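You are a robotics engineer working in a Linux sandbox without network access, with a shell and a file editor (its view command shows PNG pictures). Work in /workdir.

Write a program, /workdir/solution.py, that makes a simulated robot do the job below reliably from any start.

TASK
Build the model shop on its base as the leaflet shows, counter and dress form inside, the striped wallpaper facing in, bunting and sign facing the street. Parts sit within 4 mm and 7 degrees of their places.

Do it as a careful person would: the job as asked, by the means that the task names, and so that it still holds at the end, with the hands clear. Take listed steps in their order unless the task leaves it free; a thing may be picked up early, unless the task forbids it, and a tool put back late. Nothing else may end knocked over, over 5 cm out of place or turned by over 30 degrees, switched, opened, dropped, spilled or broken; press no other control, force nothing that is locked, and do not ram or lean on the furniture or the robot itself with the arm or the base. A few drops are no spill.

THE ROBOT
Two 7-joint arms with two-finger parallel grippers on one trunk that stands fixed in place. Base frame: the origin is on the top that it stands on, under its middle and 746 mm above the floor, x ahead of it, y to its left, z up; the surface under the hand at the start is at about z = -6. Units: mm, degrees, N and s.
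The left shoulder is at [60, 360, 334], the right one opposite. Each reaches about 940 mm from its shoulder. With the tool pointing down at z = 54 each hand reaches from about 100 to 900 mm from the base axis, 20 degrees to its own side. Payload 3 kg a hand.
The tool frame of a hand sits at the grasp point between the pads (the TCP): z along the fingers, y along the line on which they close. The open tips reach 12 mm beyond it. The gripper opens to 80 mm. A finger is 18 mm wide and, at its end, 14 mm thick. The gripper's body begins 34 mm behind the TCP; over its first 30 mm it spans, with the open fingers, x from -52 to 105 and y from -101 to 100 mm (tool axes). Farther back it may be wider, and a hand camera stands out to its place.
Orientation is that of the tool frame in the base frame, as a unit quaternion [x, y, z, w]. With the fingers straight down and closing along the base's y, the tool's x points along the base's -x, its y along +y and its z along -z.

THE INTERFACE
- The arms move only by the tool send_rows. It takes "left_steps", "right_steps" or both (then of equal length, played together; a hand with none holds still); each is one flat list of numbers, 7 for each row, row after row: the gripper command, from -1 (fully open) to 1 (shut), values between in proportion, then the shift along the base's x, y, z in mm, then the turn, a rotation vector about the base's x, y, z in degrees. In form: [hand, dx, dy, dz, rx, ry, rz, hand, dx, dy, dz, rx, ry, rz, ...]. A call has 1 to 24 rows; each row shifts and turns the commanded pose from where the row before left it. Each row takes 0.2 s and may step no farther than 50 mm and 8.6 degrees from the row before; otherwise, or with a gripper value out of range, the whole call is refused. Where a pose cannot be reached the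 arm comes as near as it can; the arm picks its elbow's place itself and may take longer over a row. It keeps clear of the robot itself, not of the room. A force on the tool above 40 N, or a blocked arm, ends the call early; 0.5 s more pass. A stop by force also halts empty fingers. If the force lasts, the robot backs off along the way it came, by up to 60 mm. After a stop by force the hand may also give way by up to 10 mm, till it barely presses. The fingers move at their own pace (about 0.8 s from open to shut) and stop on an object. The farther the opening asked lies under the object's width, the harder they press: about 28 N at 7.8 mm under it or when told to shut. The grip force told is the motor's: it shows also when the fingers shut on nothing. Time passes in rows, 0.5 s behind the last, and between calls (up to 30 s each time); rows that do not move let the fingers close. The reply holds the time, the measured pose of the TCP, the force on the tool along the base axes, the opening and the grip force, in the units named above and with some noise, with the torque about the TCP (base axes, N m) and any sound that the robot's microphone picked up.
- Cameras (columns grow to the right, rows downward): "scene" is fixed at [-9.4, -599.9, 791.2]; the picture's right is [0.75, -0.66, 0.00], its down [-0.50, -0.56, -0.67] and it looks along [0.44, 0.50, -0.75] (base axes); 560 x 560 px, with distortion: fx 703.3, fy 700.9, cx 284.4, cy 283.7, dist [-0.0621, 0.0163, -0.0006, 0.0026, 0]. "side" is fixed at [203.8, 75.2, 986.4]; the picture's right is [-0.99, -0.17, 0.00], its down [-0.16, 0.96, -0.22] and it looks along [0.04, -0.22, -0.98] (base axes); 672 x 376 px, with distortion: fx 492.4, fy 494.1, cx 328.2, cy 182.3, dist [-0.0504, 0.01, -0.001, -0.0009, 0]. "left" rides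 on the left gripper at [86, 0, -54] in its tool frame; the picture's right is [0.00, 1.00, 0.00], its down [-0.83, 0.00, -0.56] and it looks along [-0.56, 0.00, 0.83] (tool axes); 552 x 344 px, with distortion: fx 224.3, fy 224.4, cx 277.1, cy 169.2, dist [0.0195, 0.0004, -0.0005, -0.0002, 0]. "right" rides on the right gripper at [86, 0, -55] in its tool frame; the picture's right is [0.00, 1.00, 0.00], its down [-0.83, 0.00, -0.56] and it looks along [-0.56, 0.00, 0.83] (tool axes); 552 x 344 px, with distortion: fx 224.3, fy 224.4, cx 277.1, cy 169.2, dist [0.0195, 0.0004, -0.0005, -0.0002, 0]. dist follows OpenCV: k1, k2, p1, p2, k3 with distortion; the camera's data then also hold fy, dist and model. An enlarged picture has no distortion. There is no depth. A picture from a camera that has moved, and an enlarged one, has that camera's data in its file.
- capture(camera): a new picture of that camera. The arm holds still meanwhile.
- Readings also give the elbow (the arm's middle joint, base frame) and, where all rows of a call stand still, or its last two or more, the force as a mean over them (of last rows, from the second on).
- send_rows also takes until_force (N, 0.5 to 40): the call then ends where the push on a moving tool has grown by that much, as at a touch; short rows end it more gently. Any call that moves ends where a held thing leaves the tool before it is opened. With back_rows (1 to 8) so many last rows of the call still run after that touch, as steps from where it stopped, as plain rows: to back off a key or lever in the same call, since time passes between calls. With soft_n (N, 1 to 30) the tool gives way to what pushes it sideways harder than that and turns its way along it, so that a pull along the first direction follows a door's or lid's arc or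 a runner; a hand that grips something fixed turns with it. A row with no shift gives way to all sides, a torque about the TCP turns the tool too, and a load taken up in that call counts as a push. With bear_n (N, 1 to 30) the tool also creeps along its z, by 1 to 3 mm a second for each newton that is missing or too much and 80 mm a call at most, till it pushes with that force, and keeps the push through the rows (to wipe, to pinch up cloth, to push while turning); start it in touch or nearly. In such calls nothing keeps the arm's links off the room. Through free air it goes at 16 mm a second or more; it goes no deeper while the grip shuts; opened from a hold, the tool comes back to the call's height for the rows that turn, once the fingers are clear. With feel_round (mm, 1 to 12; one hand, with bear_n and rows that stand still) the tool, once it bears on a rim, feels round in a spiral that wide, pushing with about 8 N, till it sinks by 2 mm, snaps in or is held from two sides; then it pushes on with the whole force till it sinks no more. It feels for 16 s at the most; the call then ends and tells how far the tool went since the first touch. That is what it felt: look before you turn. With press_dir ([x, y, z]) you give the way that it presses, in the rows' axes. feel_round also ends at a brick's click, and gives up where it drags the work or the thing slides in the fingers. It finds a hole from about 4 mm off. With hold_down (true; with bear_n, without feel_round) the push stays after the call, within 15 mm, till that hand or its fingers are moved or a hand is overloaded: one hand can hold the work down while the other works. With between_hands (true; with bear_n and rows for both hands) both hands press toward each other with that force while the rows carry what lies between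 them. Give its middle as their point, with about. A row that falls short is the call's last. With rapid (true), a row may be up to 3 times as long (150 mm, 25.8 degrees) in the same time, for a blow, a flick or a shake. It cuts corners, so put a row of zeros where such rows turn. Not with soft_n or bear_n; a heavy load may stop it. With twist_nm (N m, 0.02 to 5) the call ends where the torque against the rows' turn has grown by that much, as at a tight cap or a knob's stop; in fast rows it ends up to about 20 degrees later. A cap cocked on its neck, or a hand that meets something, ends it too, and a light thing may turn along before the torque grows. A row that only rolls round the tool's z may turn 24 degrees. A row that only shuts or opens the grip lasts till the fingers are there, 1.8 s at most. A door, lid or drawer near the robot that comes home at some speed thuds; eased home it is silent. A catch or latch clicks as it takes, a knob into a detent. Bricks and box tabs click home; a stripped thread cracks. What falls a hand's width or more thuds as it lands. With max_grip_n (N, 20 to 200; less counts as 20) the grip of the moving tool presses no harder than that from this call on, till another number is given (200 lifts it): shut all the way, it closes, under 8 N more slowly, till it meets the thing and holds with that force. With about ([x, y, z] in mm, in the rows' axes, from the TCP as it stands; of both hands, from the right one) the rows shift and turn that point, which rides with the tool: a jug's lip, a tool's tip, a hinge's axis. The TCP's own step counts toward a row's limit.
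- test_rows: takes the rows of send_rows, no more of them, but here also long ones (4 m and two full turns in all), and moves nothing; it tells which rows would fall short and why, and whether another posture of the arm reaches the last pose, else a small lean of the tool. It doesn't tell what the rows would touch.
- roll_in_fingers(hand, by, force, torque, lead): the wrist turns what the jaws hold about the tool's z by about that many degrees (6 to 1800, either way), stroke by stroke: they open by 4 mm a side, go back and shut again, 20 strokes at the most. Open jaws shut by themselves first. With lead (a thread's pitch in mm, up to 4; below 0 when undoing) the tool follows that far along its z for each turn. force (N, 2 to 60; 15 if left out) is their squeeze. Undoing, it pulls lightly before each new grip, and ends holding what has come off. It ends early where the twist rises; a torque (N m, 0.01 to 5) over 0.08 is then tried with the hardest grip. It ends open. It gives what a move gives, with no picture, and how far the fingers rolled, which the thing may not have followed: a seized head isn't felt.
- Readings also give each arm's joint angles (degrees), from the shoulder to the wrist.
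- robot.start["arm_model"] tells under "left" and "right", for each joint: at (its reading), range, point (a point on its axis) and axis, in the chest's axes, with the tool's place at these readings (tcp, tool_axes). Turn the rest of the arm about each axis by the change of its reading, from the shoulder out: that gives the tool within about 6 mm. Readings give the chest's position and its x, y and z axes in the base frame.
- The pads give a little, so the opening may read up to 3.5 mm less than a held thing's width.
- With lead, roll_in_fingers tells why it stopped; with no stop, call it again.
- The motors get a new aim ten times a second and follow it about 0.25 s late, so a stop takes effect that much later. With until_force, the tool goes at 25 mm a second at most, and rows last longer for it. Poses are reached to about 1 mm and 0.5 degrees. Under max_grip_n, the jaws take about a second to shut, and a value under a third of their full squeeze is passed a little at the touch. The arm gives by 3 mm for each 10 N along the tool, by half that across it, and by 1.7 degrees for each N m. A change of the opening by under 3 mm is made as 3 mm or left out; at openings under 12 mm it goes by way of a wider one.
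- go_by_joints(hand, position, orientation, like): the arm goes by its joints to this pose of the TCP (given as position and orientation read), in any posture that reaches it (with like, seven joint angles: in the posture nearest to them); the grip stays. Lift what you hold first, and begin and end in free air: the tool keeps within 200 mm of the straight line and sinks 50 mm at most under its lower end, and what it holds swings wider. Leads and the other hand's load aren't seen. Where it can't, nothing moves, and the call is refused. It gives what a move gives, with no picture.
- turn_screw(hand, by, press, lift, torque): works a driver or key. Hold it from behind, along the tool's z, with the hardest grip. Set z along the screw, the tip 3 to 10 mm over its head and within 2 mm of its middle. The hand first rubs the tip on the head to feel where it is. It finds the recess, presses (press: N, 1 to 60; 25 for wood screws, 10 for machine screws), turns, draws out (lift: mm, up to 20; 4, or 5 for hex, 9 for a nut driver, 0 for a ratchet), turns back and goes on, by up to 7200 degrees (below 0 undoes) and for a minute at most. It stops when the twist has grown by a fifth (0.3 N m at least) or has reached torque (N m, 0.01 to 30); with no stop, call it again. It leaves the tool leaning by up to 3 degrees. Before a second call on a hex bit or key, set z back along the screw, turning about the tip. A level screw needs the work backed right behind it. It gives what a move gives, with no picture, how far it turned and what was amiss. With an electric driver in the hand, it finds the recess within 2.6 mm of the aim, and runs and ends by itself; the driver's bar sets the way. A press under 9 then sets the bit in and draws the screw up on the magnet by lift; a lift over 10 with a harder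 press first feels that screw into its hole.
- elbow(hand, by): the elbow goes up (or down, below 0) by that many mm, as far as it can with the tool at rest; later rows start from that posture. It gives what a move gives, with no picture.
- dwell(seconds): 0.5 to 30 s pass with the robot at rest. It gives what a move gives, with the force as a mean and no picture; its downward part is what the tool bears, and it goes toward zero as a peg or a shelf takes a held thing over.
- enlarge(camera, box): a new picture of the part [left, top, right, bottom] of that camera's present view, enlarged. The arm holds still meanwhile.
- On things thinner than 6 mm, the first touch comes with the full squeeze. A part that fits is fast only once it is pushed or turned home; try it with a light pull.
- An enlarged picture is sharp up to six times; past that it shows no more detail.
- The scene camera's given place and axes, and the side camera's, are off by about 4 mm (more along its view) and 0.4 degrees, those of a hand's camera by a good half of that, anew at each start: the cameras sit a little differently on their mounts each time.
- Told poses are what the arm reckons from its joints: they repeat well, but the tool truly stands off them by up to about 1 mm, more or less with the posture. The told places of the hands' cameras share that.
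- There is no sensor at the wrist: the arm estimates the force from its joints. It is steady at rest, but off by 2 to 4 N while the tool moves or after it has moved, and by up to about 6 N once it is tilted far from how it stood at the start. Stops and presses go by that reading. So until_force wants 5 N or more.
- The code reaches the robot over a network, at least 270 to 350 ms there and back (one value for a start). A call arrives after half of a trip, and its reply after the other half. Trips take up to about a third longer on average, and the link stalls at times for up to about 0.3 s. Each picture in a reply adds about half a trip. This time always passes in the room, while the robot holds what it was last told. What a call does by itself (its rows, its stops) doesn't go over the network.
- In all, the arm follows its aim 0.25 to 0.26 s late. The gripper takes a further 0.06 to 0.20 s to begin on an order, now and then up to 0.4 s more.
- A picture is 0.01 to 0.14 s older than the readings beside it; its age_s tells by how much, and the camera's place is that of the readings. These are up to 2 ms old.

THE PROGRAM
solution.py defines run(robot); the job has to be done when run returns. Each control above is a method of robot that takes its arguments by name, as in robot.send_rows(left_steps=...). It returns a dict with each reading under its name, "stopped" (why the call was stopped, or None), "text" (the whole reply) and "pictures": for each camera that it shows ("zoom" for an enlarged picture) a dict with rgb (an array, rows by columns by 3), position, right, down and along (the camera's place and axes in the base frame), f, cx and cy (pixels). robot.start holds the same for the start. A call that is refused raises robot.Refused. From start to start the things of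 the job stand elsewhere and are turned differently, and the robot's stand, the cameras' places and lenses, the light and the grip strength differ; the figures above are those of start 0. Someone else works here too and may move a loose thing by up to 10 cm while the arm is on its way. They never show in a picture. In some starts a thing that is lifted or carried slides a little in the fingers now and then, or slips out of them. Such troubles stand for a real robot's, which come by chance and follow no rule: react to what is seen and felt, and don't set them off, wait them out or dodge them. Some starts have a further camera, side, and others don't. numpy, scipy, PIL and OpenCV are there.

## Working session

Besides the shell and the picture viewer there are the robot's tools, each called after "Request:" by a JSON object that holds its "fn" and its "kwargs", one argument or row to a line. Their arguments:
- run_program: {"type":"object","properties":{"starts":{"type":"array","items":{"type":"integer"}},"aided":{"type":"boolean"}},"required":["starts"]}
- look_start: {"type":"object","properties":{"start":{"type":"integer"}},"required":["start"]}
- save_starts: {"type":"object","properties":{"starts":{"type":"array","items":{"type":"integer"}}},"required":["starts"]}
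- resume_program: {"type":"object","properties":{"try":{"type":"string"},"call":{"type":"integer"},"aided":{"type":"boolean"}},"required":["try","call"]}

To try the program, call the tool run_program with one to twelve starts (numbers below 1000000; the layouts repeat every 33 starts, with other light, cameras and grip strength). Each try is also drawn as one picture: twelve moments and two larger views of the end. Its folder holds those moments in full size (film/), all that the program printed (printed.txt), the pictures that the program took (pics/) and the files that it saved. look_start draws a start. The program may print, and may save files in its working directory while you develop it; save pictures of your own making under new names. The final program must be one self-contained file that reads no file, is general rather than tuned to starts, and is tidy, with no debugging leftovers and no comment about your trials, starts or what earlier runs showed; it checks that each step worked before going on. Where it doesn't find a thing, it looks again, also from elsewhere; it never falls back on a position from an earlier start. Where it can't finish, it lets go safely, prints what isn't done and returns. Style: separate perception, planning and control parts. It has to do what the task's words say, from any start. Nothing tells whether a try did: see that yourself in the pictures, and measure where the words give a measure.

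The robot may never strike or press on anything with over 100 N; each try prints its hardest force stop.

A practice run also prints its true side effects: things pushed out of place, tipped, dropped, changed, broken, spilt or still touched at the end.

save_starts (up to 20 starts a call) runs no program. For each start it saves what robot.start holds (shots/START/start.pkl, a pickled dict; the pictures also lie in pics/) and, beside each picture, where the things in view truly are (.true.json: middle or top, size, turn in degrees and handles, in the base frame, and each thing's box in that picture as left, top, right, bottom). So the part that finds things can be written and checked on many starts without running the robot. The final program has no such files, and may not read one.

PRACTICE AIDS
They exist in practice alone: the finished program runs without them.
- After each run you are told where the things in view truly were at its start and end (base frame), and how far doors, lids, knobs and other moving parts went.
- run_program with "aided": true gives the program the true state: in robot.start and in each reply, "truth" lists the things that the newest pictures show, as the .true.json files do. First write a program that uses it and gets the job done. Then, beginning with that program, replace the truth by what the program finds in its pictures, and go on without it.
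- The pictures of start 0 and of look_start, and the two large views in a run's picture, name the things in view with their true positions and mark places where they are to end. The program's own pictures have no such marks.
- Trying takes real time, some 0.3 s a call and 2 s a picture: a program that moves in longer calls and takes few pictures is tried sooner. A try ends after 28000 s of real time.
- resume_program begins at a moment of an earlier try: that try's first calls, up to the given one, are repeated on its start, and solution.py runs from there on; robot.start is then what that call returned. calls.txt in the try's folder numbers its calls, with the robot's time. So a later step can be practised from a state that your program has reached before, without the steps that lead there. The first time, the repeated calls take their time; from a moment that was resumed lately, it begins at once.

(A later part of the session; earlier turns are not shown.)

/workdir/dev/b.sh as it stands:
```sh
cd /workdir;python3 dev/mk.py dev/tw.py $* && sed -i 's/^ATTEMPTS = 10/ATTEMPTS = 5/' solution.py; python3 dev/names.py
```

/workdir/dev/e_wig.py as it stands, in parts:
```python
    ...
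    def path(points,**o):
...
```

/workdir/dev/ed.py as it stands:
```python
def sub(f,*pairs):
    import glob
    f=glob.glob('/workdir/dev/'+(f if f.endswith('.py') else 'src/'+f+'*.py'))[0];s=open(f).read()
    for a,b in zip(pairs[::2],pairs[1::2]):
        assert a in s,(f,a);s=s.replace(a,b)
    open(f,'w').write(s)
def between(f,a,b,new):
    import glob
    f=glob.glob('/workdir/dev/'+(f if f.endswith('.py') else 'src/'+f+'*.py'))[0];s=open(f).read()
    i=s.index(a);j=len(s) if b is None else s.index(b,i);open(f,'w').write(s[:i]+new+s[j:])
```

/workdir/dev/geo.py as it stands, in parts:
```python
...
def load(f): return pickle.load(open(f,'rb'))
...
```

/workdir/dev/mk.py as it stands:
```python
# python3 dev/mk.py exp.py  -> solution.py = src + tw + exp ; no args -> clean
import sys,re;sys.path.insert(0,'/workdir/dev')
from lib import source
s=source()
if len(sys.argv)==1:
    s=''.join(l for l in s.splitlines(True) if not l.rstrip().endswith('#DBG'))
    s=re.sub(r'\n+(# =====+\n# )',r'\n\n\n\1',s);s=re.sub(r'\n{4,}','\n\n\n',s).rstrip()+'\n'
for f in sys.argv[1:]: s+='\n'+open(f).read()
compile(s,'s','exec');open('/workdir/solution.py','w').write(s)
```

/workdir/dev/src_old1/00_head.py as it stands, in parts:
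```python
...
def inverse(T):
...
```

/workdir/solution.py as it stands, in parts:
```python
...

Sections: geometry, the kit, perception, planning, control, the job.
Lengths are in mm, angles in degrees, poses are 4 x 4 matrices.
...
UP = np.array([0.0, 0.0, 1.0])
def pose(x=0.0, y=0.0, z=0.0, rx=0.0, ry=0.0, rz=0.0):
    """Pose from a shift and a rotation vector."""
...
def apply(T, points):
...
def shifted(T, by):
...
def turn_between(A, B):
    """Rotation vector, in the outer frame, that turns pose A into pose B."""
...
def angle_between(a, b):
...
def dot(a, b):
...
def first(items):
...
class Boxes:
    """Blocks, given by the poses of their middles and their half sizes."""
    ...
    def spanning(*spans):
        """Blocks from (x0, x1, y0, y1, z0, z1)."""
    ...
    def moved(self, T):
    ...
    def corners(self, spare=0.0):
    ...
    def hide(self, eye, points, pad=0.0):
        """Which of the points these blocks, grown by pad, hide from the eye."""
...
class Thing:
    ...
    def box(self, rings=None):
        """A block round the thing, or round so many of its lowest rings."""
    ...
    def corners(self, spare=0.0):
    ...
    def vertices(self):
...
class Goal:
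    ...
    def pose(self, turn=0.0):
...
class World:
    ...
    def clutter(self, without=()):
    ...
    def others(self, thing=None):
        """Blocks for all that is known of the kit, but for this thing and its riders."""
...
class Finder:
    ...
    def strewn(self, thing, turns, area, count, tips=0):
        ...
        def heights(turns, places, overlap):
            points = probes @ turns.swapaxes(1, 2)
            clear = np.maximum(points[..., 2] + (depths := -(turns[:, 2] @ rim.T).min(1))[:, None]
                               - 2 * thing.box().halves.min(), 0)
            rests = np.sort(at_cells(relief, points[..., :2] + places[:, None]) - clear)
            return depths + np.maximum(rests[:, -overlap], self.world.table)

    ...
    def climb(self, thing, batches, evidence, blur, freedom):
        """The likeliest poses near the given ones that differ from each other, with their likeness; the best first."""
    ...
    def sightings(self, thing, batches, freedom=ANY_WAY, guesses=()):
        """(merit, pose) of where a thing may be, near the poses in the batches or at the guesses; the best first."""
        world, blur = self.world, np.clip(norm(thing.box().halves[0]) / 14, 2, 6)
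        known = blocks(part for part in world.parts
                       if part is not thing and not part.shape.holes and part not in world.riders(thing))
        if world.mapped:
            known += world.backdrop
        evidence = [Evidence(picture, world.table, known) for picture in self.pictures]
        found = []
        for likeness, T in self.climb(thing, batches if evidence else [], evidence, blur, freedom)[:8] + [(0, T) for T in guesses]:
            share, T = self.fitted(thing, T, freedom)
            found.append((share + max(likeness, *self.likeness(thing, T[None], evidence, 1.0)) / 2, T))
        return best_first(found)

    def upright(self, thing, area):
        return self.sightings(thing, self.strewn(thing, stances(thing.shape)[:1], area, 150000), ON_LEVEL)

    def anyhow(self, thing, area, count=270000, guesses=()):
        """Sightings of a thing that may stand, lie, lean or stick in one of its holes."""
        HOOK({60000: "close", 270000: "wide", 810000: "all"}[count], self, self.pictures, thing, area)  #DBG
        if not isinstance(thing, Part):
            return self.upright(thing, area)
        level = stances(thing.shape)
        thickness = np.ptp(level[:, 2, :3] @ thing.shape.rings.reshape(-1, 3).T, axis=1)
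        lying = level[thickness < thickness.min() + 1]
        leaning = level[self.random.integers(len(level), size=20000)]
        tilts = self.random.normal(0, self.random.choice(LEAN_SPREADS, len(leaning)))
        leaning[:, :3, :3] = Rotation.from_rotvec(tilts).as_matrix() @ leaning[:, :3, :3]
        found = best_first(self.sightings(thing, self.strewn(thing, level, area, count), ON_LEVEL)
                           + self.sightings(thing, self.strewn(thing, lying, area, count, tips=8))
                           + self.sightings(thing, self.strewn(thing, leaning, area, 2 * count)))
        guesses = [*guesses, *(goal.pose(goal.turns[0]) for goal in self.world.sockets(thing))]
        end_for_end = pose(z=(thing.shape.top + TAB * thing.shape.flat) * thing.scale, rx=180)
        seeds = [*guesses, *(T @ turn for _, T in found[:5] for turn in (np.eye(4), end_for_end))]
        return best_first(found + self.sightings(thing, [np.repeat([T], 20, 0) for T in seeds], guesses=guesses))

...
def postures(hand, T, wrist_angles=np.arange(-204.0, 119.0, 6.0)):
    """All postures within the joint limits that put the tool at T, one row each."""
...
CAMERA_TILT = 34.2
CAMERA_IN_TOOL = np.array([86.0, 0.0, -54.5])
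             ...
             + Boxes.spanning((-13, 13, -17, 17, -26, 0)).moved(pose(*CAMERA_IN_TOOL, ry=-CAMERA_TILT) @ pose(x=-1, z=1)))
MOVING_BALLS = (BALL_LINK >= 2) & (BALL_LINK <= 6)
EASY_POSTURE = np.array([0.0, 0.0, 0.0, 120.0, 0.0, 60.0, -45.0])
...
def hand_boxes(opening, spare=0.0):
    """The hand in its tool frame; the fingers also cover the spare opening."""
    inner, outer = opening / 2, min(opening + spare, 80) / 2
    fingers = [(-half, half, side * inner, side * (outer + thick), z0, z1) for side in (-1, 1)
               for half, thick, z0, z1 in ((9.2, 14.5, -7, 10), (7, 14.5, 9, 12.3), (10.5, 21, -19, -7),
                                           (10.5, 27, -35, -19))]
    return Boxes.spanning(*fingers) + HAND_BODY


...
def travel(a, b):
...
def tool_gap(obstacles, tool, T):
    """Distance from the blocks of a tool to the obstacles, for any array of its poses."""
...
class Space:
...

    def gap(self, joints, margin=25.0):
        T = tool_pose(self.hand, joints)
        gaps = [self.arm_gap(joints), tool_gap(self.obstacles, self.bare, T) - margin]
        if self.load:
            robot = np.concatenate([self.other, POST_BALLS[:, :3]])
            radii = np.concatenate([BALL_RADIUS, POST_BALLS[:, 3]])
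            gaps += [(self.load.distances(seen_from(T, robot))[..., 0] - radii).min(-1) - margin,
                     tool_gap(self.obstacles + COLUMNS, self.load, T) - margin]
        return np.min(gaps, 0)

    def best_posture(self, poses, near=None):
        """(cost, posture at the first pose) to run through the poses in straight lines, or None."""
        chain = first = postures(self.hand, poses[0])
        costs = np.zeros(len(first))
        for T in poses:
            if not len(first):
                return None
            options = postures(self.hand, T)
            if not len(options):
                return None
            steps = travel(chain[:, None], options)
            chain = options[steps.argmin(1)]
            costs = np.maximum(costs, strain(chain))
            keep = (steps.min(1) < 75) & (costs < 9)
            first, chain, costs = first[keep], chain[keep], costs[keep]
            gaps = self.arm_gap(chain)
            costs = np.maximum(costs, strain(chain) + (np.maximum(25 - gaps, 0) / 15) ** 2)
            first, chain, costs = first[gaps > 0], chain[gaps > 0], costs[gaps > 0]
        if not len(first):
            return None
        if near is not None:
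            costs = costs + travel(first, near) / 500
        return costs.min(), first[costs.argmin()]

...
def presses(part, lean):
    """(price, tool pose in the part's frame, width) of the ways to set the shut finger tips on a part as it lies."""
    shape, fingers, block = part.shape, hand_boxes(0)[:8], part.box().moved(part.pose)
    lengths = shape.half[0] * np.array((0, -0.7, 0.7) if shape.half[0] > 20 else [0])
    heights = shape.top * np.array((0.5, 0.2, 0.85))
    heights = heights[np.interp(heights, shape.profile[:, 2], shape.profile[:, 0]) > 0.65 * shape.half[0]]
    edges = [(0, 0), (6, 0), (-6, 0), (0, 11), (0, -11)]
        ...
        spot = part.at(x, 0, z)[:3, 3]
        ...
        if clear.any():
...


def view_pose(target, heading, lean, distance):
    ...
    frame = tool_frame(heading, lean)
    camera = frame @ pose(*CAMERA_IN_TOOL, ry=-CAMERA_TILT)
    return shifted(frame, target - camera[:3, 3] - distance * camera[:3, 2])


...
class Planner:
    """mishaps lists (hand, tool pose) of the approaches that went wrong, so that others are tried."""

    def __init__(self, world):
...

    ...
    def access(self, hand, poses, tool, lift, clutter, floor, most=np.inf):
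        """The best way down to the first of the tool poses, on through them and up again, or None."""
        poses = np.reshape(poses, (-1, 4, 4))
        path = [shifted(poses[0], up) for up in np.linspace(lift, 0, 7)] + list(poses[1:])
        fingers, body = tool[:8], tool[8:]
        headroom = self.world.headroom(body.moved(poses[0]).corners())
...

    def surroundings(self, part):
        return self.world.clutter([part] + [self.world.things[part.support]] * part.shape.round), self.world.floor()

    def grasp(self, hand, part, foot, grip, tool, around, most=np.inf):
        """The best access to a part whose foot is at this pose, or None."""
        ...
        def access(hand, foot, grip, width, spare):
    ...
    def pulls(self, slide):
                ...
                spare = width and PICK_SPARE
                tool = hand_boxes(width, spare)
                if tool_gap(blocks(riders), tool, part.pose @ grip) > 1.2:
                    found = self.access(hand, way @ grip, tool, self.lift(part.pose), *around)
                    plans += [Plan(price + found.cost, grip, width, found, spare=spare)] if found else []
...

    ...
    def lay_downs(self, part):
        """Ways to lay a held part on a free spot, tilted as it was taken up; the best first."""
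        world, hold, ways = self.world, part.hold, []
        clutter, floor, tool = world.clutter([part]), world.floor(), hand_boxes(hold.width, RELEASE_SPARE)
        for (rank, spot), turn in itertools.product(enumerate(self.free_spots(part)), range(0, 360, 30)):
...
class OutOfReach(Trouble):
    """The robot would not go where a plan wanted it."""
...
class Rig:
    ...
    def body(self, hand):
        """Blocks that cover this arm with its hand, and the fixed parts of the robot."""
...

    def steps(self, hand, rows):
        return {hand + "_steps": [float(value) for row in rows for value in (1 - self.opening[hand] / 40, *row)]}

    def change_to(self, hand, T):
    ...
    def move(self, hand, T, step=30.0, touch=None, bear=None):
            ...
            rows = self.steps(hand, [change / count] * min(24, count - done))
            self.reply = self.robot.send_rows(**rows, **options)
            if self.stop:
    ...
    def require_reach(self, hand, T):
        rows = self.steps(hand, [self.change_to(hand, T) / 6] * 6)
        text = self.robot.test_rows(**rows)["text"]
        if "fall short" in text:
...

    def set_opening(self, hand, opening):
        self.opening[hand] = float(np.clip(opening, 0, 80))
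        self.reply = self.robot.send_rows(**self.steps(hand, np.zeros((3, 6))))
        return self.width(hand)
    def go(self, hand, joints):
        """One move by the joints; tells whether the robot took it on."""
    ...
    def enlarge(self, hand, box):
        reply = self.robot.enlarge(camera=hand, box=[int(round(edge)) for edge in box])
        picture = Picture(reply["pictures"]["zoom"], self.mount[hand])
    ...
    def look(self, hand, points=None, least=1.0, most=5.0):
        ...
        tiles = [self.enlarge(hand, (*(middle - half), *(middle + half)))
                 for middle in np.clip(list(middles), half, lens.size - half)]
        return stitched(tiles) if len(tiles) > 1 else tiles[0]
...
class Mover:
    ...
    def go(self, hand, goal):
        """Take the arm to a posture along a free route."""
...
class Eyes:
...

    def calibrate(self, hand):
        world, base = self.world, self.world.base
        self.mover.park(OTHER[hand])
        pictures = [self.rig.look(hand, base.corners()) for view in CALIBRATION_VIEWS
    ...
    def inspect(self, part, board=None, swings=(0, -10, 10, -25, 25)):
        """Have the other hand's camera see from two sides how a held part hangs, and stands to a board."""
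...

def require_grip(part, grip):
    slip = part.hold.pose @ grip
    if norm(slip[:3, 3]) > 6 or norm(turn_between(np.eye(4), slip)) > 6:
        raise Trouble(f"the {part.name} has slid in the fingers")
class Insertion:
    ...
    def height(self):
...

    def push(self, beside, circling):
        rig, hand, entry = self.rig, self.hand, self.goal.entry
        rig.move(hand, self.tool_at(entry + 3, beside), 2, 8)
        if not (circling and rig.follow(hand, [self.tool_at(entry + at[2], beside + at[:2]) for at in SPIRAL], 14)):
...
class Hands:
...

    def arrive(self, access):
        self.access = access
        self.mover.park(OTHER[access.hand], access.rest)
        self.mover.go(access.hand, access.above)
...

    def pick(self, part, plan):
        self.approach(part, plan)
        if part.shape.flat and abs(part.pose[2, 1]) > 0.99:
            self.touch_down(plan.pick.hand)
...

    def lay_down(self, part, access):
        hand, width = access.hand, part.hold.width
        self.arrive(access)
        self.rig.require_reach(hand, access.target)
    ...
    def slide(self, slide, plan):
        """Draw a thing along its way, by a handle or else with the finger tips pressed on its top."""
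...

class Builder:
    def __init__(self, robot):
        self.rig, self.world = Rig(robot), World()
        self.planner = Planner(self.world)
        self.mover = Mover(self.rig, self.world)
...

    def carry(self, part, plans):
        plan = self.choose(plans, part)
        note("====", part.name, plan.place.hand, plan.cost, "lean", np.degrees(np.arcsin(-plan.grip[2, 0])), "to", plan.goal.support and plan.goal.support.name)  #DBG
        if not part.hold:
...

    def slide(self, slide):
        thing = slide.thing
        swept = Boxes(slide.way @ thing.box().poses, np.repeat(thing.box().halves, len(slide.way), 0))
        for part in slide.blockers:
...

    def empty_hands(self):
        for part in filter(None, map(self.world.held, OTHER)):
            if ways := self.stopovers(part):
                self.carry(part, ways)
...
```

```bash
cd /workdir && grep -n '.\{121,\}' dev/src/*.py | grep -v "#DBG" | sed 's/dev.src.//' ; python3 -m pyflakes --version; python3 -m pycodestyle --version; cat dev/src/40_kin.py; cat dev/lib.py | head -12
```

```text
34_find.py:71:        coarse = np.dstack(np.meshgrid(*(np.linspace(2, end - 3, int(end / self.density / 2.5)) for end in picture.size)))
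34_find.py:253:        for likeness, T in self.climb(thing, batches if evidence else [], evidence, blur, freedom)[:8] + [(0, T) for T in guesses]:
45_space.py:8:HAND_BODY = (Boxes.spanning((-21, 21, -95, 95, -45, -34), (-21, 21, -102, 102, -112, -45), (-45, 45, -45, 45, -150, -100),
45_space.py:10:             + Boxes.spanning((-13, 13, -17, 17, -26, 0)).moved(pose(*CAMERA_IN_TOOL, ry=-CAMERA_TILT) @ pose(x=-1, z=1)))
45_space.py:45:    squares = dot(centres, centres)[..., None] + dot(others, others)[..., None, :] - 2 * centres @ others.swapaxes(-1, -2)
50_plan.py:136:    return 1.5 * (angle_between(eye - foot[:3, 3], foot[:3, 2]) < 24) + 4 * clutter.hide(eye, apply(foot, [16 * UP]), 4)[0]
50_plan.py:177:        clearance = min(tool_gap(clutter, body, np.array(path)).min(), 3 * tool_gap(clutter, fingers, np.array(path)).min())
50_plan.py:230:                    found = most > enough and self.grasp(hand, part, foot, grip, hand_boxes(width, spare), around, most - price)
50_plan.py:375:            lowest = min(laid.vertices()[:, 2].min(), tool.moved(laid.pose @ inverse(hold.pose)).corners(1.5)[:, 2].min())
50_plan.py:379:                found = self.access(hold.hand, laid.pose @ inverse(hold.pose), tool, self.lift(pose(*spot)), clutter, floor)
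50_plan.py:414:            ease = sum(T[:, :3, 2] @ inward[hand] + 0.3 * T[:, 2, 0] for hand, T in ((giver, poses @ held), (taker, poses @ grip)))
60_rig.py:88:                gone = change * (np.r_[(now - start)[:3, 3], turn_between(start, now)] @ change) / (change @ change + 1e-9)
60_rig.py:143:        middles = itertools.product(*([(a + b) / 2] if b - a < 2.2 * h else np.linspace(a + h, b - h, int((b - a) / h / 1.92) + 1)
75_hands.py:153:        self.eyes.inspect(part, swings=sorted(range(-90, 91, 15), key=abs) if part.shape.flat else (0, -15, 15, -30, 30))

# =============================================================================
# Planning: the arms
# =============================================================================

MIRROR = np.diag([1.0, -1.0, 1.0, 1.0])
LINKS = [pose(x=a, rx=twist) @ pose(z=d) for a, d, twist in [
    (0, 334, 0), (0, 0, -90), (0, 316, 90), (82.5, 0, 90), (-82.5, 384, -90), (0, 0, 90), (88, 0, 90)]]
FLANGE_TO_TCP = pose(z=207, rz=180)
PEDESTAL = np.array([60.0, -360.0, 0.0])
JOINT_SIGN = np.array([1, 1, 1, -1, 1, -1, 1])
JOINT_ZERO = np.array([0, 0, 0, 0, 0, 180, 0])
JOINT_LOW = np.array([-164, -99, -164, 6, -164, -33, -209])
JOINT_HIGH = np.array([164, 99, 164, 174, 164, 179, 119])

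# Balls (x, y, z, radius) that cover each link; 8 is the hand, in the tool frame.
LINK_BALLS = {
    0: [(0, 0, 30, 58), (0, 0, 105, 60), (-80, 0, 45, 70)],
    1: [(0, -75, 0, 55), (0, -30, 0, 58), (0, 0, -120, 60), (0, 0, -170, 57), (0, -25, -65, 58)],
    2: [(0, 0, 30, 58), (0, 0, 75, 55), (0, -120, 0, 60), (0, -170, 0, 58), (0, -65, 25, 58)],
    3: [(0, 0, -60, 55), (0, 0, -100, 58), (82, 60, 0, 52), (82, 20, 0, 54), (40, 30, -35, 55)],
    4: [(0, 0, 20, 54), (0, 0, 60, 52), (-82, 95, 0, 58), (-82, 60, 0, 55), (-40, 35, 30, 55)],
    5: [(0, 35, 0, 50), (0, 80, 0, 48), (0, 0, -220, 56), (0, 35, -175, 46), (0, 70, -135, 34),
        (0, 85, -95, 34), (0, 90, -50, 38)],
    6: [(0, 0, 5, 48), (45, 10, 0, 48), (88, 35, 0, 46), (88, -10, 0, 46)],
    8: [(0, 0, -130, 46), (0, -55, -122, 30), (0, 55, -122, 30), (86, 0, -56, 24), (55, 0, -75, 12),
        (-36, 0, -67, 24), (0, 0, -8, 14)] + [(0, y, z, 25) for y in (-77, -38, 0, 38, 77) for z in (-55, -80)],
}
BALL_LINK = np.array([link for link, balls in LINK_BALLS.items() for _ in balls])
BALL_PLACE = np.array([[*ball[:3], 1] for balls in LINK_BALLS.values() for ball in balls], float)
BALL_RADIUS = np.array([ball[3] for balls in LINK_BALLS.values() for ball in balls], float)
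# The mast between the arms, which leans back.
POST_BALLS = np.array([(-0.3 * (z - 100), 0, z, 32) for z in range(185, 900, 45)], float)
# The zones round the feet of the arms and of the mast, out of which the robot keeps its hands.
KEEP_OFF = np.array([(60, y, z, radius) for y in (-360, 360)
                     for z, radius in ((25, 95), (65, 103), (95, 103), (125, 103), (165, 90), (210, 78))]
                    + [(0, 0, z, radius) for z, radius in ((15, 50), (50, 42), (80, 40), (110, 40), (145, 32))], float)


def link_frames(hand, joints):
    """Frames 0 to 7 and the tool frame, for any array of postures."""
    angles = np.radians(JOINT_SIGN * np.asarray(joints, float) + JOINT_ZERO)
    T = np.broadcast_to(pose(*PEDESTAL), angles.shape[:-1] + (4, 4))
    frames = [T]
    for k, link in enumerate(LINKS):
        spin = np.zeros(T.shape)
        spin[..., 0, 0] = spin[..., 1, 1] = np.cos(angles[..., k])
        spin[..., 1, 0] = np.sin(angles[..., k])
        spin[..., 0, 1] = -spin[..., 1, 0]
        spin[..., 2, 2] = spin[..., 3, 3] = 1
        T = T @ link @ spin
        frames.append(T)
    frames = np.stack(frames + [T @ FLANGE_TO_TCP], -3)
    return MIRROR @ frames if hand == "left" else frames


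def tool_pose(hand, joints):
    T = link_frames(hand, joints)[..., 8, :, :]
    return T @ MIRROR if hand == "left" else T


def arm_balls(hand, joints):
    return dot(link_frames(hand, joints)[..., BALL_LINK, :3, :], BALL_PLACE[:, None, :])


def postures(hand, T, wrist_angles=np.arange(-204.0, 119.0, 6.0)):
    """All postures within the joint limits that put the tool at T, one row each."""
    flange = (MIRROR @ T @ MIRROR if hand == "left" else T) @ inverse(FLANGE_TO_TCP)
    q7, bend, flip = (g.ravel() for g in np.meshgrid(np.radians(wrist_angles), [1, -1], [1, -1]))
    c7, s7 = np.cos(q7)[:, None], np.sin(q7)[:, None]
    x6, y6 = c7 * flange[:3, 0] - s7 * flange[:3, 1], -flange[:3, 2]
    reach = flange[:3, 3] - 88 * x6 - PEDESTAL - 334 * UP
    upper, fore = np.hypot(316, 82.5), np.hypot(384, 82.5)
    with np.errstate(invalid="ignore", divide="ignore"):
        q4 = (-np.arctan2(82.5, 316) - np.arctan2(82.5, 384)
              - np.arccos((dot(reach, reach) - upper ** 2 - fore ** 2) / (2 * upper * fore)))
        c4, s4 = np.cos(q4)[:, None], np.sin(q4)[:, None]
        across, along = 316 * s4 + 82.5 * c4 - 82.5, 316 * c4 - 82.5 * s4 + 384
        u, v = dot(reach, x6), reach @ y6
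        q6 = np.arctan2(u, v) + bend * np.arccos(along[:, 0] / np.hypot(u, v))
        c6, s6 = np.cos(q6)[:, None], np.sin(q6)[:, None]
        z5, x5 = s6 * x6 + c6 * y6, c6 * x6 - s6 * y6
        x4 = (reach - along * z5) / across
        q5 = np.arctan2(-dot(x5, np.cross(x4, z5)), dot(x5, x4))
        z3, x3 = s4 * x4 + c4 * z5, c4 * x4 - s4 * z5
        q1, q2 = np.arctan2(flip * z3[:, 1], flip * z3[:, 0]), flip * np.arccos(np.clip(z3[:, 2], -1, 1))
        x2 = np.stack([np.cos(q2) * np.cos(q1), np.cos(q2) * np.sin(q1), -np.sin(q2)], -1)
        q3 = np.arctan2(np.cos(q1) * x3[:, 1] - np.sin(q1) * x3[:, 0], dot(x3, x2))
        joints = (np.degrees(np.stack([q1, q2, q3, q4, q5, q6, q7], -1)) - JOINT_ZERO) * JOINT_SIGN
        joints[:, 5] = wrap(joints[:, 5] - 73) + 73
        return joints[((joints > JOINT_LOW) & (joints < JOINT_HIGH)).all(1)]

import glob
def source(pats=('*',)):
    fs=sorted(set(f for p in pats for f in glob.glob(f'/workdir/dev/src/{p}.py')))
    return ''.join(open(f).read() for f in fs)
python3.13: No module named pyflakes
python3.13: No module named pycodestyle
```

```bash
cd /workdir && cat > tmp/e.py <<'E'
import sys;sys.path.insert(0,'/workdir/dev')
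from ed import *
sub('34','''        coarse = np.dstack(np.meshgrid(*(np.linspace(2, end - 3, int(end / self.density / 2.5)) for end in picture.size)))
        hiders = picture.robot + known
''','''        ticks = [np.linspace(2, end - 3, int(end / self.density / 2.5)) for end in picture.size]
        coarse, hiders = np.dstack(np.meshgrid(*ticks)), picture.robot + known
''','''        found = []
        for likeness, T in self.climb(thing, batches if evidence else [], evidence, blur, freedom)[:8] + [(0, T) for T in guesses]:
''','''        likeliest, found = self.climb(thing, batches if evidence else [], evidence, blur, freedom)[:8], []
        for likeness, T in likeliest + [(0, T) for T in guesses]:
''','''            clear = np.maximum(points[..., 2] + (depths := -(turns[:, 2] @ rim.T).min(1))[:, None]
                               - 2 * thing.box().halves.min(), 0)
''','''            depths = -(turns[:, 2] @ rim.T).min(1)
            clear = np.maximum(points[..., 2] + depths[:, None] - 2 * thing.box().halves.min(), 0)
''','''    def upright(self, thing, area):
''','''    def upright(self, thing, area):
        """Sightings of a thing that stands on its foot."""
''','def anyhow(self, thing, area, count=270000, guesses=()):\n        """Sightings of a thing that may stand, lie, lean or stick in one of its holes."""',
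'def anyhow(self, thing, area, count, guesses=()):\n        """Sightings of a thing that may stand, lie, lean or stick in one of its holes; count poses are tried of each."""')
sub('34','count poses are tried of each.','count sets the effort.')
between('45','HAND_BODY =','MOVING_BALLS','''CAMERA_POSE = pose(*CAMERA_IN_TOOL, ry=-CAMERA_TILT)
HAND_BODY = (Boxes.spanning((-21, 21, -95, 95, -45, -34), (-21, 21, -102, 102, -112, -45),
                            (-45, 45, -45, 45, -150, -100), (-52, -20, -17, 17, -84, -46), (20, 80, -8, 8, -100, -68))
             + Boxes.spanning((-14, 12, -17, 17, -25, 1)).moved(CAMERA_POSE))
''')
sub('45','''    squares = dot(centres, centres)[..., None] + dot(others, others)[..., None, :] - 2 * centres @ others.swapaxes(-1, -2)
''','''    squares = (dot(centres, centres)[..., None] + dot(others, others)[..., None, :]
               - 2 * centres @ others.swapaxes(-1, -2))
''','''        chain = first = postures(self.hand, poses[0])
        costs = np.zeros(len(first))
        for T in poses:
            if not len(first):
                return None
            options = postures(self.hand, T)
            if not len(options):
                return None
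''','''        chain = starts = postures(self.hand, poses[0])
        costs = np.zeros(len(starts))
        for T in poses:
            if not len(starts) or not len(options := postures(self.hand, T)):
                return None
''','first, chain, costs = first[keep]','starts, chain, costs = starts[keep]','first, chain, costs = first[gaps','starts, chain, costs = starts[gaps',
'        if not len(first):','        if not len(starts):','travel(first, near)','travel(starts, near)','first[costs.argmin()]','starts[costs.argmin()]',
'''    def gap(self, joints, margin=25.0):
''','''    def gap(self, joints, margin=25.0):
        """The same for the arm together with its hand and load."""
''')
sub('50','''    return 1.5 * (angle_between(eye - foot[:3, 3], foot[:3, 2]) < 24) + 4 * clutter.hide(eye, apply(foot, [16 * UP]), 4)[0]
''','''    end_on = angle_between(eye - foot[:3, 3], foot[:3, 2]) < 24
    return 1.5 * end_on + 4 * clutter.hide(eye, apply(foot, [16 * UP]), 4)[0]
''','frame @ pose(*CAMERA_IN_TOOL, ry=-CAMERA_TILT)','frame @ CAMERA_POSE',
'''        path = [shifted(poses[0], up) for up in np.linspace(lift, 0, 7)] + list(poses[1:])
''','''        path = np.array([*(shifted(poses[0], up) for up in np.linspace(lift, 0, 7)), *poses[1:]])
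''','tool_gap(clutter, body, np.array(path)).min(), 3 * tool_gap(clutter, fingers, np.array(path)).min()','tool_gap(clutter, body, path).min(), 3 * tool_gap(clutter, fingers, path).min()',
'''                    found = most > enough and self.grasp(hand, part, foot, grip, hand_boxes(width, spare), around, most - price)
''','''                    tool = hand_boxes(width, spare)
                    found = most > enough and self.grasp(hand, part, foot, grip, tool, around, most - price)
''','''            lowest = min(laid.vertices()[:, 2].min(), tool.moved(laid.pose @ inverse(hold.pose)).corners(1.5)[:, 2].min())
''','''            lowest = np.r_[laid.vertices(), tool.moved(laid.pose @ grip).corners(1.5)][:, 2].min()
''','''        world, hold, ways = self.world, part.hold, []
''','''        world, hold, grip, ways = self.world, part.hold, inverse(part.hold.pose), []
''','self.access(hold.hand, laid.pose @ inverse(hold.pose), tool','self.access(hold.hand, laid.pose @ grip, tool',
'''            ease = sum(T[:, :3, 2] @ inward[hand] + 0.3 * T[:, 2, 0] for hand, T in ((giver, poses @ held), (taker, poses @ grip)))
''','''            ease = sum(T[:, :3, 2] @ inward[hand] + 0.3 * T[:, 2, 0]
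                       for hand, T in ((giver, poses @ held), (taker, poses @ grip)))
''','''    """mishaps lists (hand, tool pose) of the approaches that went wrong, so that others are tried."""
''','''    """Plans views, grasps, slides and handovers in the world as it is known.

    mishaps lists (hand, tool pose) of the approaches that went wrong, so that others are tried.
    """
''','''    def surroundings(self, part):
''','''    def surroundings(self, part):
        """The clutter and the floor that a hand has to mind round this part."""
''','fingers, body = tool[:8], tool[8:]','fingers, body = tool[:FINGER_BLOCKS], tool[FINGER_BLOCKS:]','hand_boxes(0)[:8]','hand_boxes(0)[:FINGER_BLOCKS]')
sub('45','MOVING_BALLS = ','FINGER_BLOCKS = 8\nMOVING_BALLS = ','"""The hand in its tool frame; the fingers also cover the spare opening."""','"""The hand in its tool frame: first the fingers, which also cover the spare opening, then the body."""')
sub('60','''                gone = change * (np.r_[(now - start)[:3, 3], turn_between(start, now)] @ change) / (change @ change + 1e-9)
''','''                gone = change * (self.change_to(hand, now) @ change) / (change @ change + 1e-9)
''','''        middles = itertools.product(*([(a + b) / 2] if b - a < 2.2 * h else np.linspace(a + h, b - h, int((b - a) / h / 1.92) + 1)
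                                      for a, b, h in zip(low, high, half)))
''','''        ticks = [[(a + b) / 2] if b - a < 2.2 * h else np.linspace(a + h, b - h, int((b - a) / h / 1.92) + 1)
                 for a, b, h in zip(low, high, half)]
''','np.clip(list(middles), half','np.clip(list(itertools.product(*ticks)), half',
'''    def steps(self, hand, rows):
''','''    def call(self, control, **arguments):
        try:
            return getattr(self.robot, control)(**arguments)
        except self.robot.Refused as refusal:
            raise OutOfReach(f"the robot refuses {control}: {refusal}") from None

    def steps(self, hand, rows):
''','self.robot.send_rows(','self.call("send_rows", ','self.robot.test_rows(','self.call("test_rows", ','self.robot.enlarge(','self.call("enlarge", ',
'''    def set_opening(self, hand, opening):
''','''    def set_opening(self, hand, opening):
        """Move the fingers; gives the width at which they come to rest."""
''')
sub('75','''        self.eyes.inspect(part, swings=sorted(range(-90, 91, 15), key=abs) if part.shape.flat else (0, -15, 15, -30, 30))
''','''        swing = 90 if part.shape.flat else 30
        self.eyes.inspect(part, swings=sorted(range(-swing, swing + 1, 15), key=abs))
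''','''def require_grip(part, grip):
''','''def require_grip(part, grip):
    """Check that a part is still held as it was planned for."""
''','''    def push(self, beside, circling):
''','''    def push(self, beside, circling):
        """Come down until the part touches, and push it home once it has entered."""
''','''    def arrive(self, access):
''','''    def arrive(self, access):
        """Take a hand to the beginning of its straight way."""
''','''    def pick(self, part, plan):
''','''    def pick(self, part, plan):
        """Take a part up."""
''','''    def lay_down(self, part, access):
''','''    def lay_down(self, part, access):
        """Lower a held part until it touches the table, and let it go."""
''','''AIMS = ''','''# How far beside a hole a part is aimed, try after try.
AIMS = ''')
sub('80','''class Builder:
''','''class Builder:
    """Decides what to do next, and what to do when a step goes wrong."""

''','''    def carry(self, part, plans):
''','''    def carry(self, part, plans):
        """Bring a part to the goal of the best plan."""
''','''    def slide(self, slide):
''','''    def slide(self, slide):
        """Clear a slide's way, slide the thing, and see where it and what it rubbed on have got to."""
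''','''    def empty_hands(self):
''','''    def empty_hands(self):
        """Set down what the hands hold."""
''')
sub('70','''    def calibrate(self, hand):
''','''    def calibrate(self, hand):
        """Find how a camera sits on its hand, and with that the base's pose and size and the table's height."""
''')
E
python3 tmp/e.py; python3 dev/mk.py; grep -n '.\{121,\}' solution.py; grep -n "^# [A-Z].*$" solution.py | grep -v "\.$"; python3 - <<'E'
import re
s=open('/workdir/solution.py').read().split('\n')
for i,l in enumerate(s):
    if l and not l[0].isspace() and i>2 and l[0] not in '})]':
        k=0
        while not s[i-1-k]: k+=1
        prev=s[i-1-k]
        j=i-1-k
        while s[j][:1] in(' ','','}',']'): j-=1
        afterdef=s[j].startswith(('def ','class '))
        isdef=l.startswith(('def ','class ','@')) and not prev.startswith(('@','# ='))
        if (afterdef or isdef) and k!=2: print(i+1,k,l[:50])
E
```

```text
20:# Geometry
143:# The kit, at its nominal size
488:# Perception: pictures
543:# Perception: fitting the kit's shapes to the edges in pictures
788:# Perception: finding things
1067:# Perception: the table
1122:# Planning: the arms
1214:# Planning: free space
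1360:# Planning: grasps
1805:# Control
2505:# The job
320 1 CARD_LEAN = 31.0
1958 1 EMPTY_WIDTH = 1.2
2283 1 TOUCH = 6.0
```

```bash
cd /workdir && python3 - <<'E'
import sys,glob;sys.path.insert(0,'/workdir/dev')
from ed import *
bar='# '+'='*77+'\n'
for n,t in (('20','The world, as far as it is known'),('65','Control: moving through free space'),('70','Control: looking'),('75','Control: handling the parts')):
    f=glob.glob(f'dev/src/{n}*')[0];s=open(f).read().lstrip('\n');open(f,'w').write('\n\n'+bar+'# '+t+'\n'+bar+'\n'+s)
sub('60','# Control\n',"# Control: the robot's interface\n")
sub('00','Sections: geometry, the kit, perception,','Sections: geometry, the kit, the world, perception,')
E
bash dev/b.sh; sed -i 's/^ATTEMPTS = 5/ATTEMPTS = 10/' solution.py; rm -rf runs/0[0-3]*/pics runs/04[0-2]*/pics; du -sh runs
```

```text
3.4G	runs
```

Request:
{"fn": "run_program", "kwargs": {
  "starts": [106,107,108,109,110,111],
  "aided": true
}}

```text
start 106: the program ran to its end; ended at 2974 s after 1572 calls; force stops 1, the hardest at 40 N; side effects: none; picture: runs/044_start106/film.png
truly, at the start (base frame, mm): shop base middle [308.0, -145.0, -2.0], turned -16.0 degrees; shop counter middle [315.0, -405.0, 7.0], turned -170.0 degrees; dress form stand middle [518.0, -65.0, 13.0], turned 163.0 degrees; dress form middle [257.0, -398.0, 8.0], turned 53.0 degrees; long shop wall middle [413.0, 57.0, 37.0], turned -87.0 degrees; short shop wall middle [270.0, 95.0, 37.0], turned -87.0 degrees; short shop wall middle [322.0, 5.0, 37.0], turned -87.0 degrees; gate panel middle [317.0, 93.0, 37.0], turned -87.0 degrees; window panel middle [366.0, 54.0, 37.0], turned -87.0 degrees; shop roof middle [308.0, -334.0, 0.0], turned -9.0 degrees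; shop sign middle [224.0, 82.0, 13.0], turned -87.0 degrees; chimney middle [133.0, -250.0, 8.0], turned 25.0 degrees; rose pot middle [433.0, -267.0, 6.0], turned 169.0 degrees; rose pot middle [92.0, -247.0, 6.0], turned 66.0 degrees; street lamp middle [229.0, -1.0, 40.0], turned -87.0 degrees; shop leaflet middle [644.0, -178.0, 122.0], turned -98.0 degrees
truly, at the end (base frame, mm): shop base middle [355.0, -121.0, -2.0], turned -3.0 degrees; shop counter middle [326.0, -92.0, 12.0], turned 178.0 degrees; dress form stand middle [385.0, -101.0, 18.0], turned -172.0 degrees; dress form middle [380.0, 413.0, 0.0], turned 52.0 degrees; long shop wall middle [413.0, 57.0, 37.0], turned -87.0 degrees; short shop wall middle [270.0, 95.0, 37.0], turned -87.0 degrees; short shop wall middle [322.0, 5.0, 37.0], turned -87.0 degrees; gate panel middle [317.0, 93.0, 37.0], turned -87.0 degrees; window panel middle [366.0, 54.0, 37.0], turned -87.0 degrees; shop roof middle [308.0, -334.0, 0.0], turned -9.0 degrees; shop sign middle [224.0, 82.0, 13.0], turned -87.0 degrees; chimney middle [133.0, -250.0, 8.0], turned 25.0 degrees; rose pot middle [433.0, -267.0, 6.0], turned 169.0 degrees; rose pot middle [92.0, -247.0, 6.0], turned 66.0 degrees; street lamp middle [229.0, -1.0, 40.0], turned -87.0 degrees; book back board middle [281.0, -726.0, 13.0], turned -94.0 degrees
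Not done, since there is no free way for the left arm. Not seated: dress form, long wall, left wall, right wall, window, gate, roof, chimney, sign, lamp, left pot, middle pot.
BAD [('dress form', [-32.1, 513.8, -44.2], 90, 0), ('long wall', [48.6, 132.0, -0.2], 0, 84)] 12

start 107: the program ran to its end; ended at 1304 s after 740 calls; force stops 1, the hardest at 184 N; side effects: none; picture: runs/044_start107/film.png
truly, at the start (base frame, mm): shop base middle [274.0, -200.0, 2.0], turned -74.0 degrees; shop counter middle [435.0, -382.0, 11.0], turned 21.0 degrees; dress form stand middle [441.0, -43.0, 17.0], turned -64.0 degrees; dress form middle [295.0, -361.0, 12.0], turned -70.0 degrees; long shop wall middle [317.0, 29.0, 39.0], turned -88.0 degrees; short shop wall middle [185.0, 69.0, 39.0], turned -88.0 degrees; short shop wall middle [232.0, -17.0, 39.0], turned -88.0 degrees; gate panel middle [229.0, 65.0, 39.0], turned -88.0 degrees; window panel middle [274.0, 28.0, 39.0], turned -88.0 degrees; shop roof middle [438.0, -240.0, 4.0], turned 100.0 degrees; shop sign middle [142.0, 58.0, 17.0], turned -88.0 degrees; chimney middle [377.0, -424.0, 11.0], turned -8.0 degrees; rose pot middle [374.0, -365.0, 10.0], turned 141.0 degrees; rose pot middle [125.0, -184.0, 10.0], turned 109.0 degrees; street lamp middle [145.0, -20.0, 42.0], turned -88.0 degrees; shop leaflet middle [584.0, -224.0, 118.0], turned -89.0 degrees
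truly, at the end (base frame, mm): shop base middle [273.0, -152.0, 2.0], turned 168.0 degrees; shop counter middle [297.0, -182.0, 16.0], turned 167.0 degrees; dress form stand middle [243.0, -165.0, 21.0], turned -154.0 degrees; dress form middle [243.0, -166.0, 45.0], turned -78.0 degrees; long shop wall middle [264.0, -197.0, 39.0], turned 168.0 degrees; short shop wall middle [338.0, -187.0, 39.0], turned 78.0 degrees; short shop wall middle [200.0, -158.0, 39.0], turned -102.0 degrees; gate panel middle [319.0, -158.0, 39.0], turned 168.0 degrees; window panel middle [248.0, -143.0, 39.0], turned 168.0 degrees; shop roof middle [268.0, -172.0, 81.0], turned 168.0 degrees; shop sign middle [283.0, -160.0, 97.0], turned 168.0 degrees; chimney middle [215.0, -171.0, 96.0], turned 78.0 degrees; rose pot middle [297.0, -121.0, 15.0], turned 145.0 degrees; rose pot middle [354.0, -133.0, 15.0], turned 57.0 degrees; street lamp middle [207.0, -100.0, 42.0], turned 4.0 degrees; spacer strip middle [177.0, -738.0, 7.0], turned 0.0 degrees
BAD [] 0

start 108: the program ran to its end; ended at 1210 s after 728 calls; force stops 0; side effects: none; picture: runs/044_start108/film.png
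truly, at the start (base frame, mm): shop base middle [363.0, -320.0, -2.0], turned -86.0 degrees; shop counter middle [102.0, -485.0, 7.0], turned 139.0 degrees; dress form stand middle [500.0, -157.0, 14.0], turned -52.0 degrees; dress form middle [265.0, -393.0, 8.0], turned 17.0 degrees; long shop wall middle [515.0, -30.0, 38.0], turned -89.0 degrees; short shop wall middle [371.0, 14.0, 38.0], turned -89.0 degrees; short shop wall middle [421.0, -80.0, 38.0], turned -89.0 degrees; gate panel middle [419.0, 10.0, 38.0], turned -89.0 degrees; window panel middle [467.0, -31.0, 38.0], turned -89.0 degrees; shop roof middle [532.0, -419.0, 0.0], turned 63.0 degrees; shop sign middle [324.0, 3.0, 14.0], turned -89.0 degrees; chimney middle [403.0, -538.0, 8.0], turned 107.0 degrees; rose pot middle [334.0, -461.0, 7.0], turned -175.0 degrees; rose pot middle [182.0, -230.0, 7.0], turned -116.0 degrees; street lamp middle [326.0, -82.0, 41.0], turned -89.0 degrees; shop leaflet middle [711.0, -301.0, 115.0], turned -86.0 degrees
truly, at the end (base frame, mm): shop base middle [390.0, -297.0, -2.0], turned -143.0 degrees; shop counter middle [431.0, -300.0, 13.0], turned -143.0 degrees; dress form stand middle [378.0, -331.0, 19.0], turned 60.0 degrees; dress form middle [378.0, -332.0, 44.0], turned 46.0 degrees; long shop wall middle [420.0, -338.0, 38.0], turned -143.0 degrees; short shop wall middle [465.0, -270.0, 38.0], turned 126.0 degrees; short shop wall middle [342.0, -361.0, 38.0], turned -53.0 degrees; gate panel middle [428.0, -264.0, 38.0], turned -143.0 degrees; window panel middle [364.0, -311.0, 38.0], turned -143.0 degrees; shop roof middle [403.0, -315.0, 83.0], turned -144.0 degrees; shop sign middle [403.0, -294.0, 101.0], turned -144.0 degrees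; chimney middle [362.0, -358.0, 101.0], turned 127.0 degrees; rose pot middle [382.0, -255.0, 12.0], turned -21.0 degrees; rose pot middle [433.0, -217.0, 12.0], turned 2.0 degrees; street lamp middle [300.0, -313.0, 41.0], turned -8.0 degrees; book page middle [297.0, -679.0, 4.0], turned -85.0 degrees
BAD [] 0

start 109: the program ran to its end; ended at 1131 s after 664 calls; force stops 0; side effects: none; picture: runs/044_start109/film.png
truly, at the start (base frame, mm): shop base middle [272.0, -303.0, 1.0], turned 161.0 degrees; shop counter middle [303.0, -466.0, 9.0], turned -18.0 degrees; dress form stand middle [330.0, 13.0, 15.0], turned -123.0 degrees; dress form middle [538.0, -286.0, 10.0], turned -114.0 degrees; long shop wall middle [437.0, -97.0, 37.0], turned -90.0 degrees; short shop wall middle [308.0, -54.0, 37.0], turned -90.0 degrees; short shop wall middle [351.0, -140.0, 37.0], turned -90.0 degrees; gate panel middle [351.0, -59.0, 37.0], turned -90.0 degrees; window panel middle [394.0, -97.0, 37.0], turned -90.0 degrees; shop roof middle [440.0, -420.0, 3.0], turned -82.0 degrees; shop sign middle [265.0, -64.0, 15.0], turned -90.0 degrees; chimney middle [130.0, -457.0, 10.0], turned 117.0 degrees; rose pot middle [362.0, -549.0, 9.0], turned 20.0 degrees; rose pot middle [231.0, -566.0, 9.0], turned 157.0 degrees; street lamp middle [265.0, -140.0, 40.0], turned -90.0 degrees; book cover middle [343.0, -701.0, 8.0], turned -88.0 degrees
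truly, at the end (base frame, mm): shop base middle [273.0, -303.0, 1.0], turned 161.0 degrees; shop counter middle [292.0, -336.0, 14.0], turned -19.0 degrees; dress form stand middle [241.0, -312.0, 20.0], turned -146.0 degrees; dress form middle [241.0, -313.0, 43.0], turned 162.0 degrees; long shop wall middle [258.0, -345.0, 37.0], turned 161.0 degrees; short shop wall middle [332.0, -345.0, 37.0], turned 71.0 degrees; short shop wall middle [200.0, -300.0, 37.0], turned -109.0 degrees; gate panel middle [317.0, -315.0, 37.0], turned 161.0 degrees; window panel middle [248.0, -291.0, 37.0], turned 161.0 degrees; shop roof middle [266.0, -323.0, 78.0], turned 161.0 degrees; shop sign middle [282.0, -313.0, 94.0], turned 161.0 degrees; chimney middle [213.0, -315.0, 94.0], turned 161.0 degrees; rose pot middle [300.0, -276.0, 13.0], turned -105.0 degrees; rose pot middle [354.0, -295.0, 13.0], turned -97.0 degrees; street lamp middle [214.0, -244.0, 40.0], turned -4.0 degrees; book page middle [248.0, -703.0, 7.0], turned -88.0 degrees
BAD [] 0

start 110: the program ran to its end; ended at 1170 s after 683 calls; force stops 1, the hardest at 49 N; side effects: none; picture: runs/044_start110/film.png
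truly, at the start (base frame, mm): shop base middle [349.0, -192.0, 1.0], turned -85.0 degrees; shop counter middle [501.0, -152.0, 10.0], turned 172.0 degrees; dress form stand middle [203.0, 50.0, 16.0], turned 33.0 degrees; dress form middle [457.0, -321.0, 11.0], turned 75.0 degrees; long shop wall middle [459.0, 47.0, 40.0], turned -88.0 degrees; short shop wall middle [319.0, 89.0, 40.0], turned -88.0 degrees; short shop wall middle [368.0, -2.0, 40.0], turned -88.0 degrees; gate panel middle [365.0, 85.0, 40.0], turned -88.0 degrees; window panel middle [413.0, 46.0, 40.0], turned -88.0 degrees; shop roof middle [276.0, -434.0, 3.0], turned 169.0 degrees; shop sign middle [273.0, 77.0, 16.0], turned -88.0 degrees; chimney middle [440.0, -372.0, 10.0], turned -46.0 degrees; rose pot middle [248.0, -178.0, 9.0], turned -44.0 degrees; rose pot middle [359.0, -321.0, 9.0], turned -108.0 degrees; street lamp middle [276.0, -5.0, 43.0], turned -88.0 degrees; book page middle [447.0, -564.0, 7.0], turned -86.0 degrees
truly, at the end (base frame, mm): shop base middle [346.0, -194.0, 1.0], turned -85.0 degrees; shop counter middle [370.0, -160.0, 15.0], turned -85.0 degrees; dress form middle [370.0, -220.0, 46.0], turned 84.0 degrees; long shop wall middle [395.0, -189.0, 40.0], turned -85.0 degrees; short shop wall middle [362.0, -116.0, 40.0], turned -175.0 degrees; short shop wall middle [376.0, -267.0, 40.0], turned 5.0 degrees; gate panel middle [339.0, -145.0, 40.0], turned -85.0 degrees; window panel middle [346.0, -222.0, 40.0], turned -85.0 degrees; shop roof middle [369.0, -192.0, 84.0], turned -85.0 degrees; shop sign middle [352.0, -181.0, 102.0], turned -85.0 degrees; chimney middle [384.0, -248.0, 101.0], turned -175.0 degrees; rose pot middle [307.0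, -178.0, 15.0], turned 83.0 degrees; rose pot middle [302.0, -117.0, 15.0], turned 101.0 degrees; street lamp middle [314.0, -277.0, 43.0], turned 95.0 degrees; spacer strip middle [260.0, -725.0, 5.0], turned 4.0 degrees; spacer strip middle [257.0, -683.0, 5.0], turned 4.0 degrees
BAD [] 0

start 111: the program ran to its end; ended at 1099 s after 633 calls; force stops 0; side effects: none; picture: runs/044_start111/film.png
truly, at the start (base frame, mm): shop base middle [341.0, -212.0, 0.0], turned -74.0 degrees; shop counter middle [321.0, -356.0, 8.0], turned -153.0 degrees; dress form stand middle [210.0, -273.0, 14.0], turned 96.0 degrees; dress form middle [323.0, -427.0, 9.0], turned -173.0 degrees; long shop wall middle [331.0, -14.0, 36.0], turned -86.0 degrees; short shop wall middle [200.0, 21.0, 36.0], turned -86.0 degrees; short shop wall middle [248.0, -62.0, 36.0], turned -86.0 degrees; gate panel middle [243.0, 19.0, 36.0], turned -86.0 degrees; window panel middle [288.0, -17.0, 36.0], turned -86.0 degrees; shop roof middle [515.0, -372.0, 2.0], turned 71.0 degrees; shop sign middle [157.0, 8.0, 14.0], turned -86.0 degrees; chimney middle [186.0, -183.0, 9.0], turned -10.0 degrees; rose pot middle [331.0, -511.0, 8.0], turned -145.0 degrees; rose pot middle [212.0, -225.0, 8.0], turned -74.0 degrees; street lamp middle [162.0, -68.0, 39.0], turned -86.0 degrees; shop leaflet middle [696.0, -277.0, 119.0], turned -83.0 degrees
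truly, at the end (base frame, mm): shop base middle [364.0, -212.0, 0.0], turned -177.0 degrees; shop counter middle [394.0, -235.0, 13.0], turned 2.0 degrees; dress form stand middle [339.0, -232.0, 19.0], turned 117.0 degrees; long shop wall middle [367.0, -256.0, 36.0], turned -177.0 degrees; short shop wall middle [435.0, -228.0, 36.0], turned 93.0 degrees; short shop wall middle [296.0, -237.0, 36.0], turned -87.0 degrees; gate panel middle [410.0, -206.0, 36.0], turned -177.0 degrees; window panel middle [337.0, -210.0, 36.0], turned -177.0 degrees; shop roof middle [366.0, -232.0, 77.0], turned -176.0 degrees; shop sign middle [376.0, -216.0, 93.0], turned -176.0 degrees; chimney middle [314.0, -245.0, 93.0], turned -177.0 degrees; rose pot middle [379.0, -176.0, 13.0], turned 120.0 degrees; rose pot middle [437.0, -173.0, 13.0], turned 21.0 degrees; street lamp middle [288.0, -180.0, 39.0], turned 3.0 degrees; spacer strip middle [279.0, -738.0, 5.0], turned 6.0 degrees; spacer strip middle [283.0, -783.0, 5.0], turned 6.0 degrees
BAD [] 0
```

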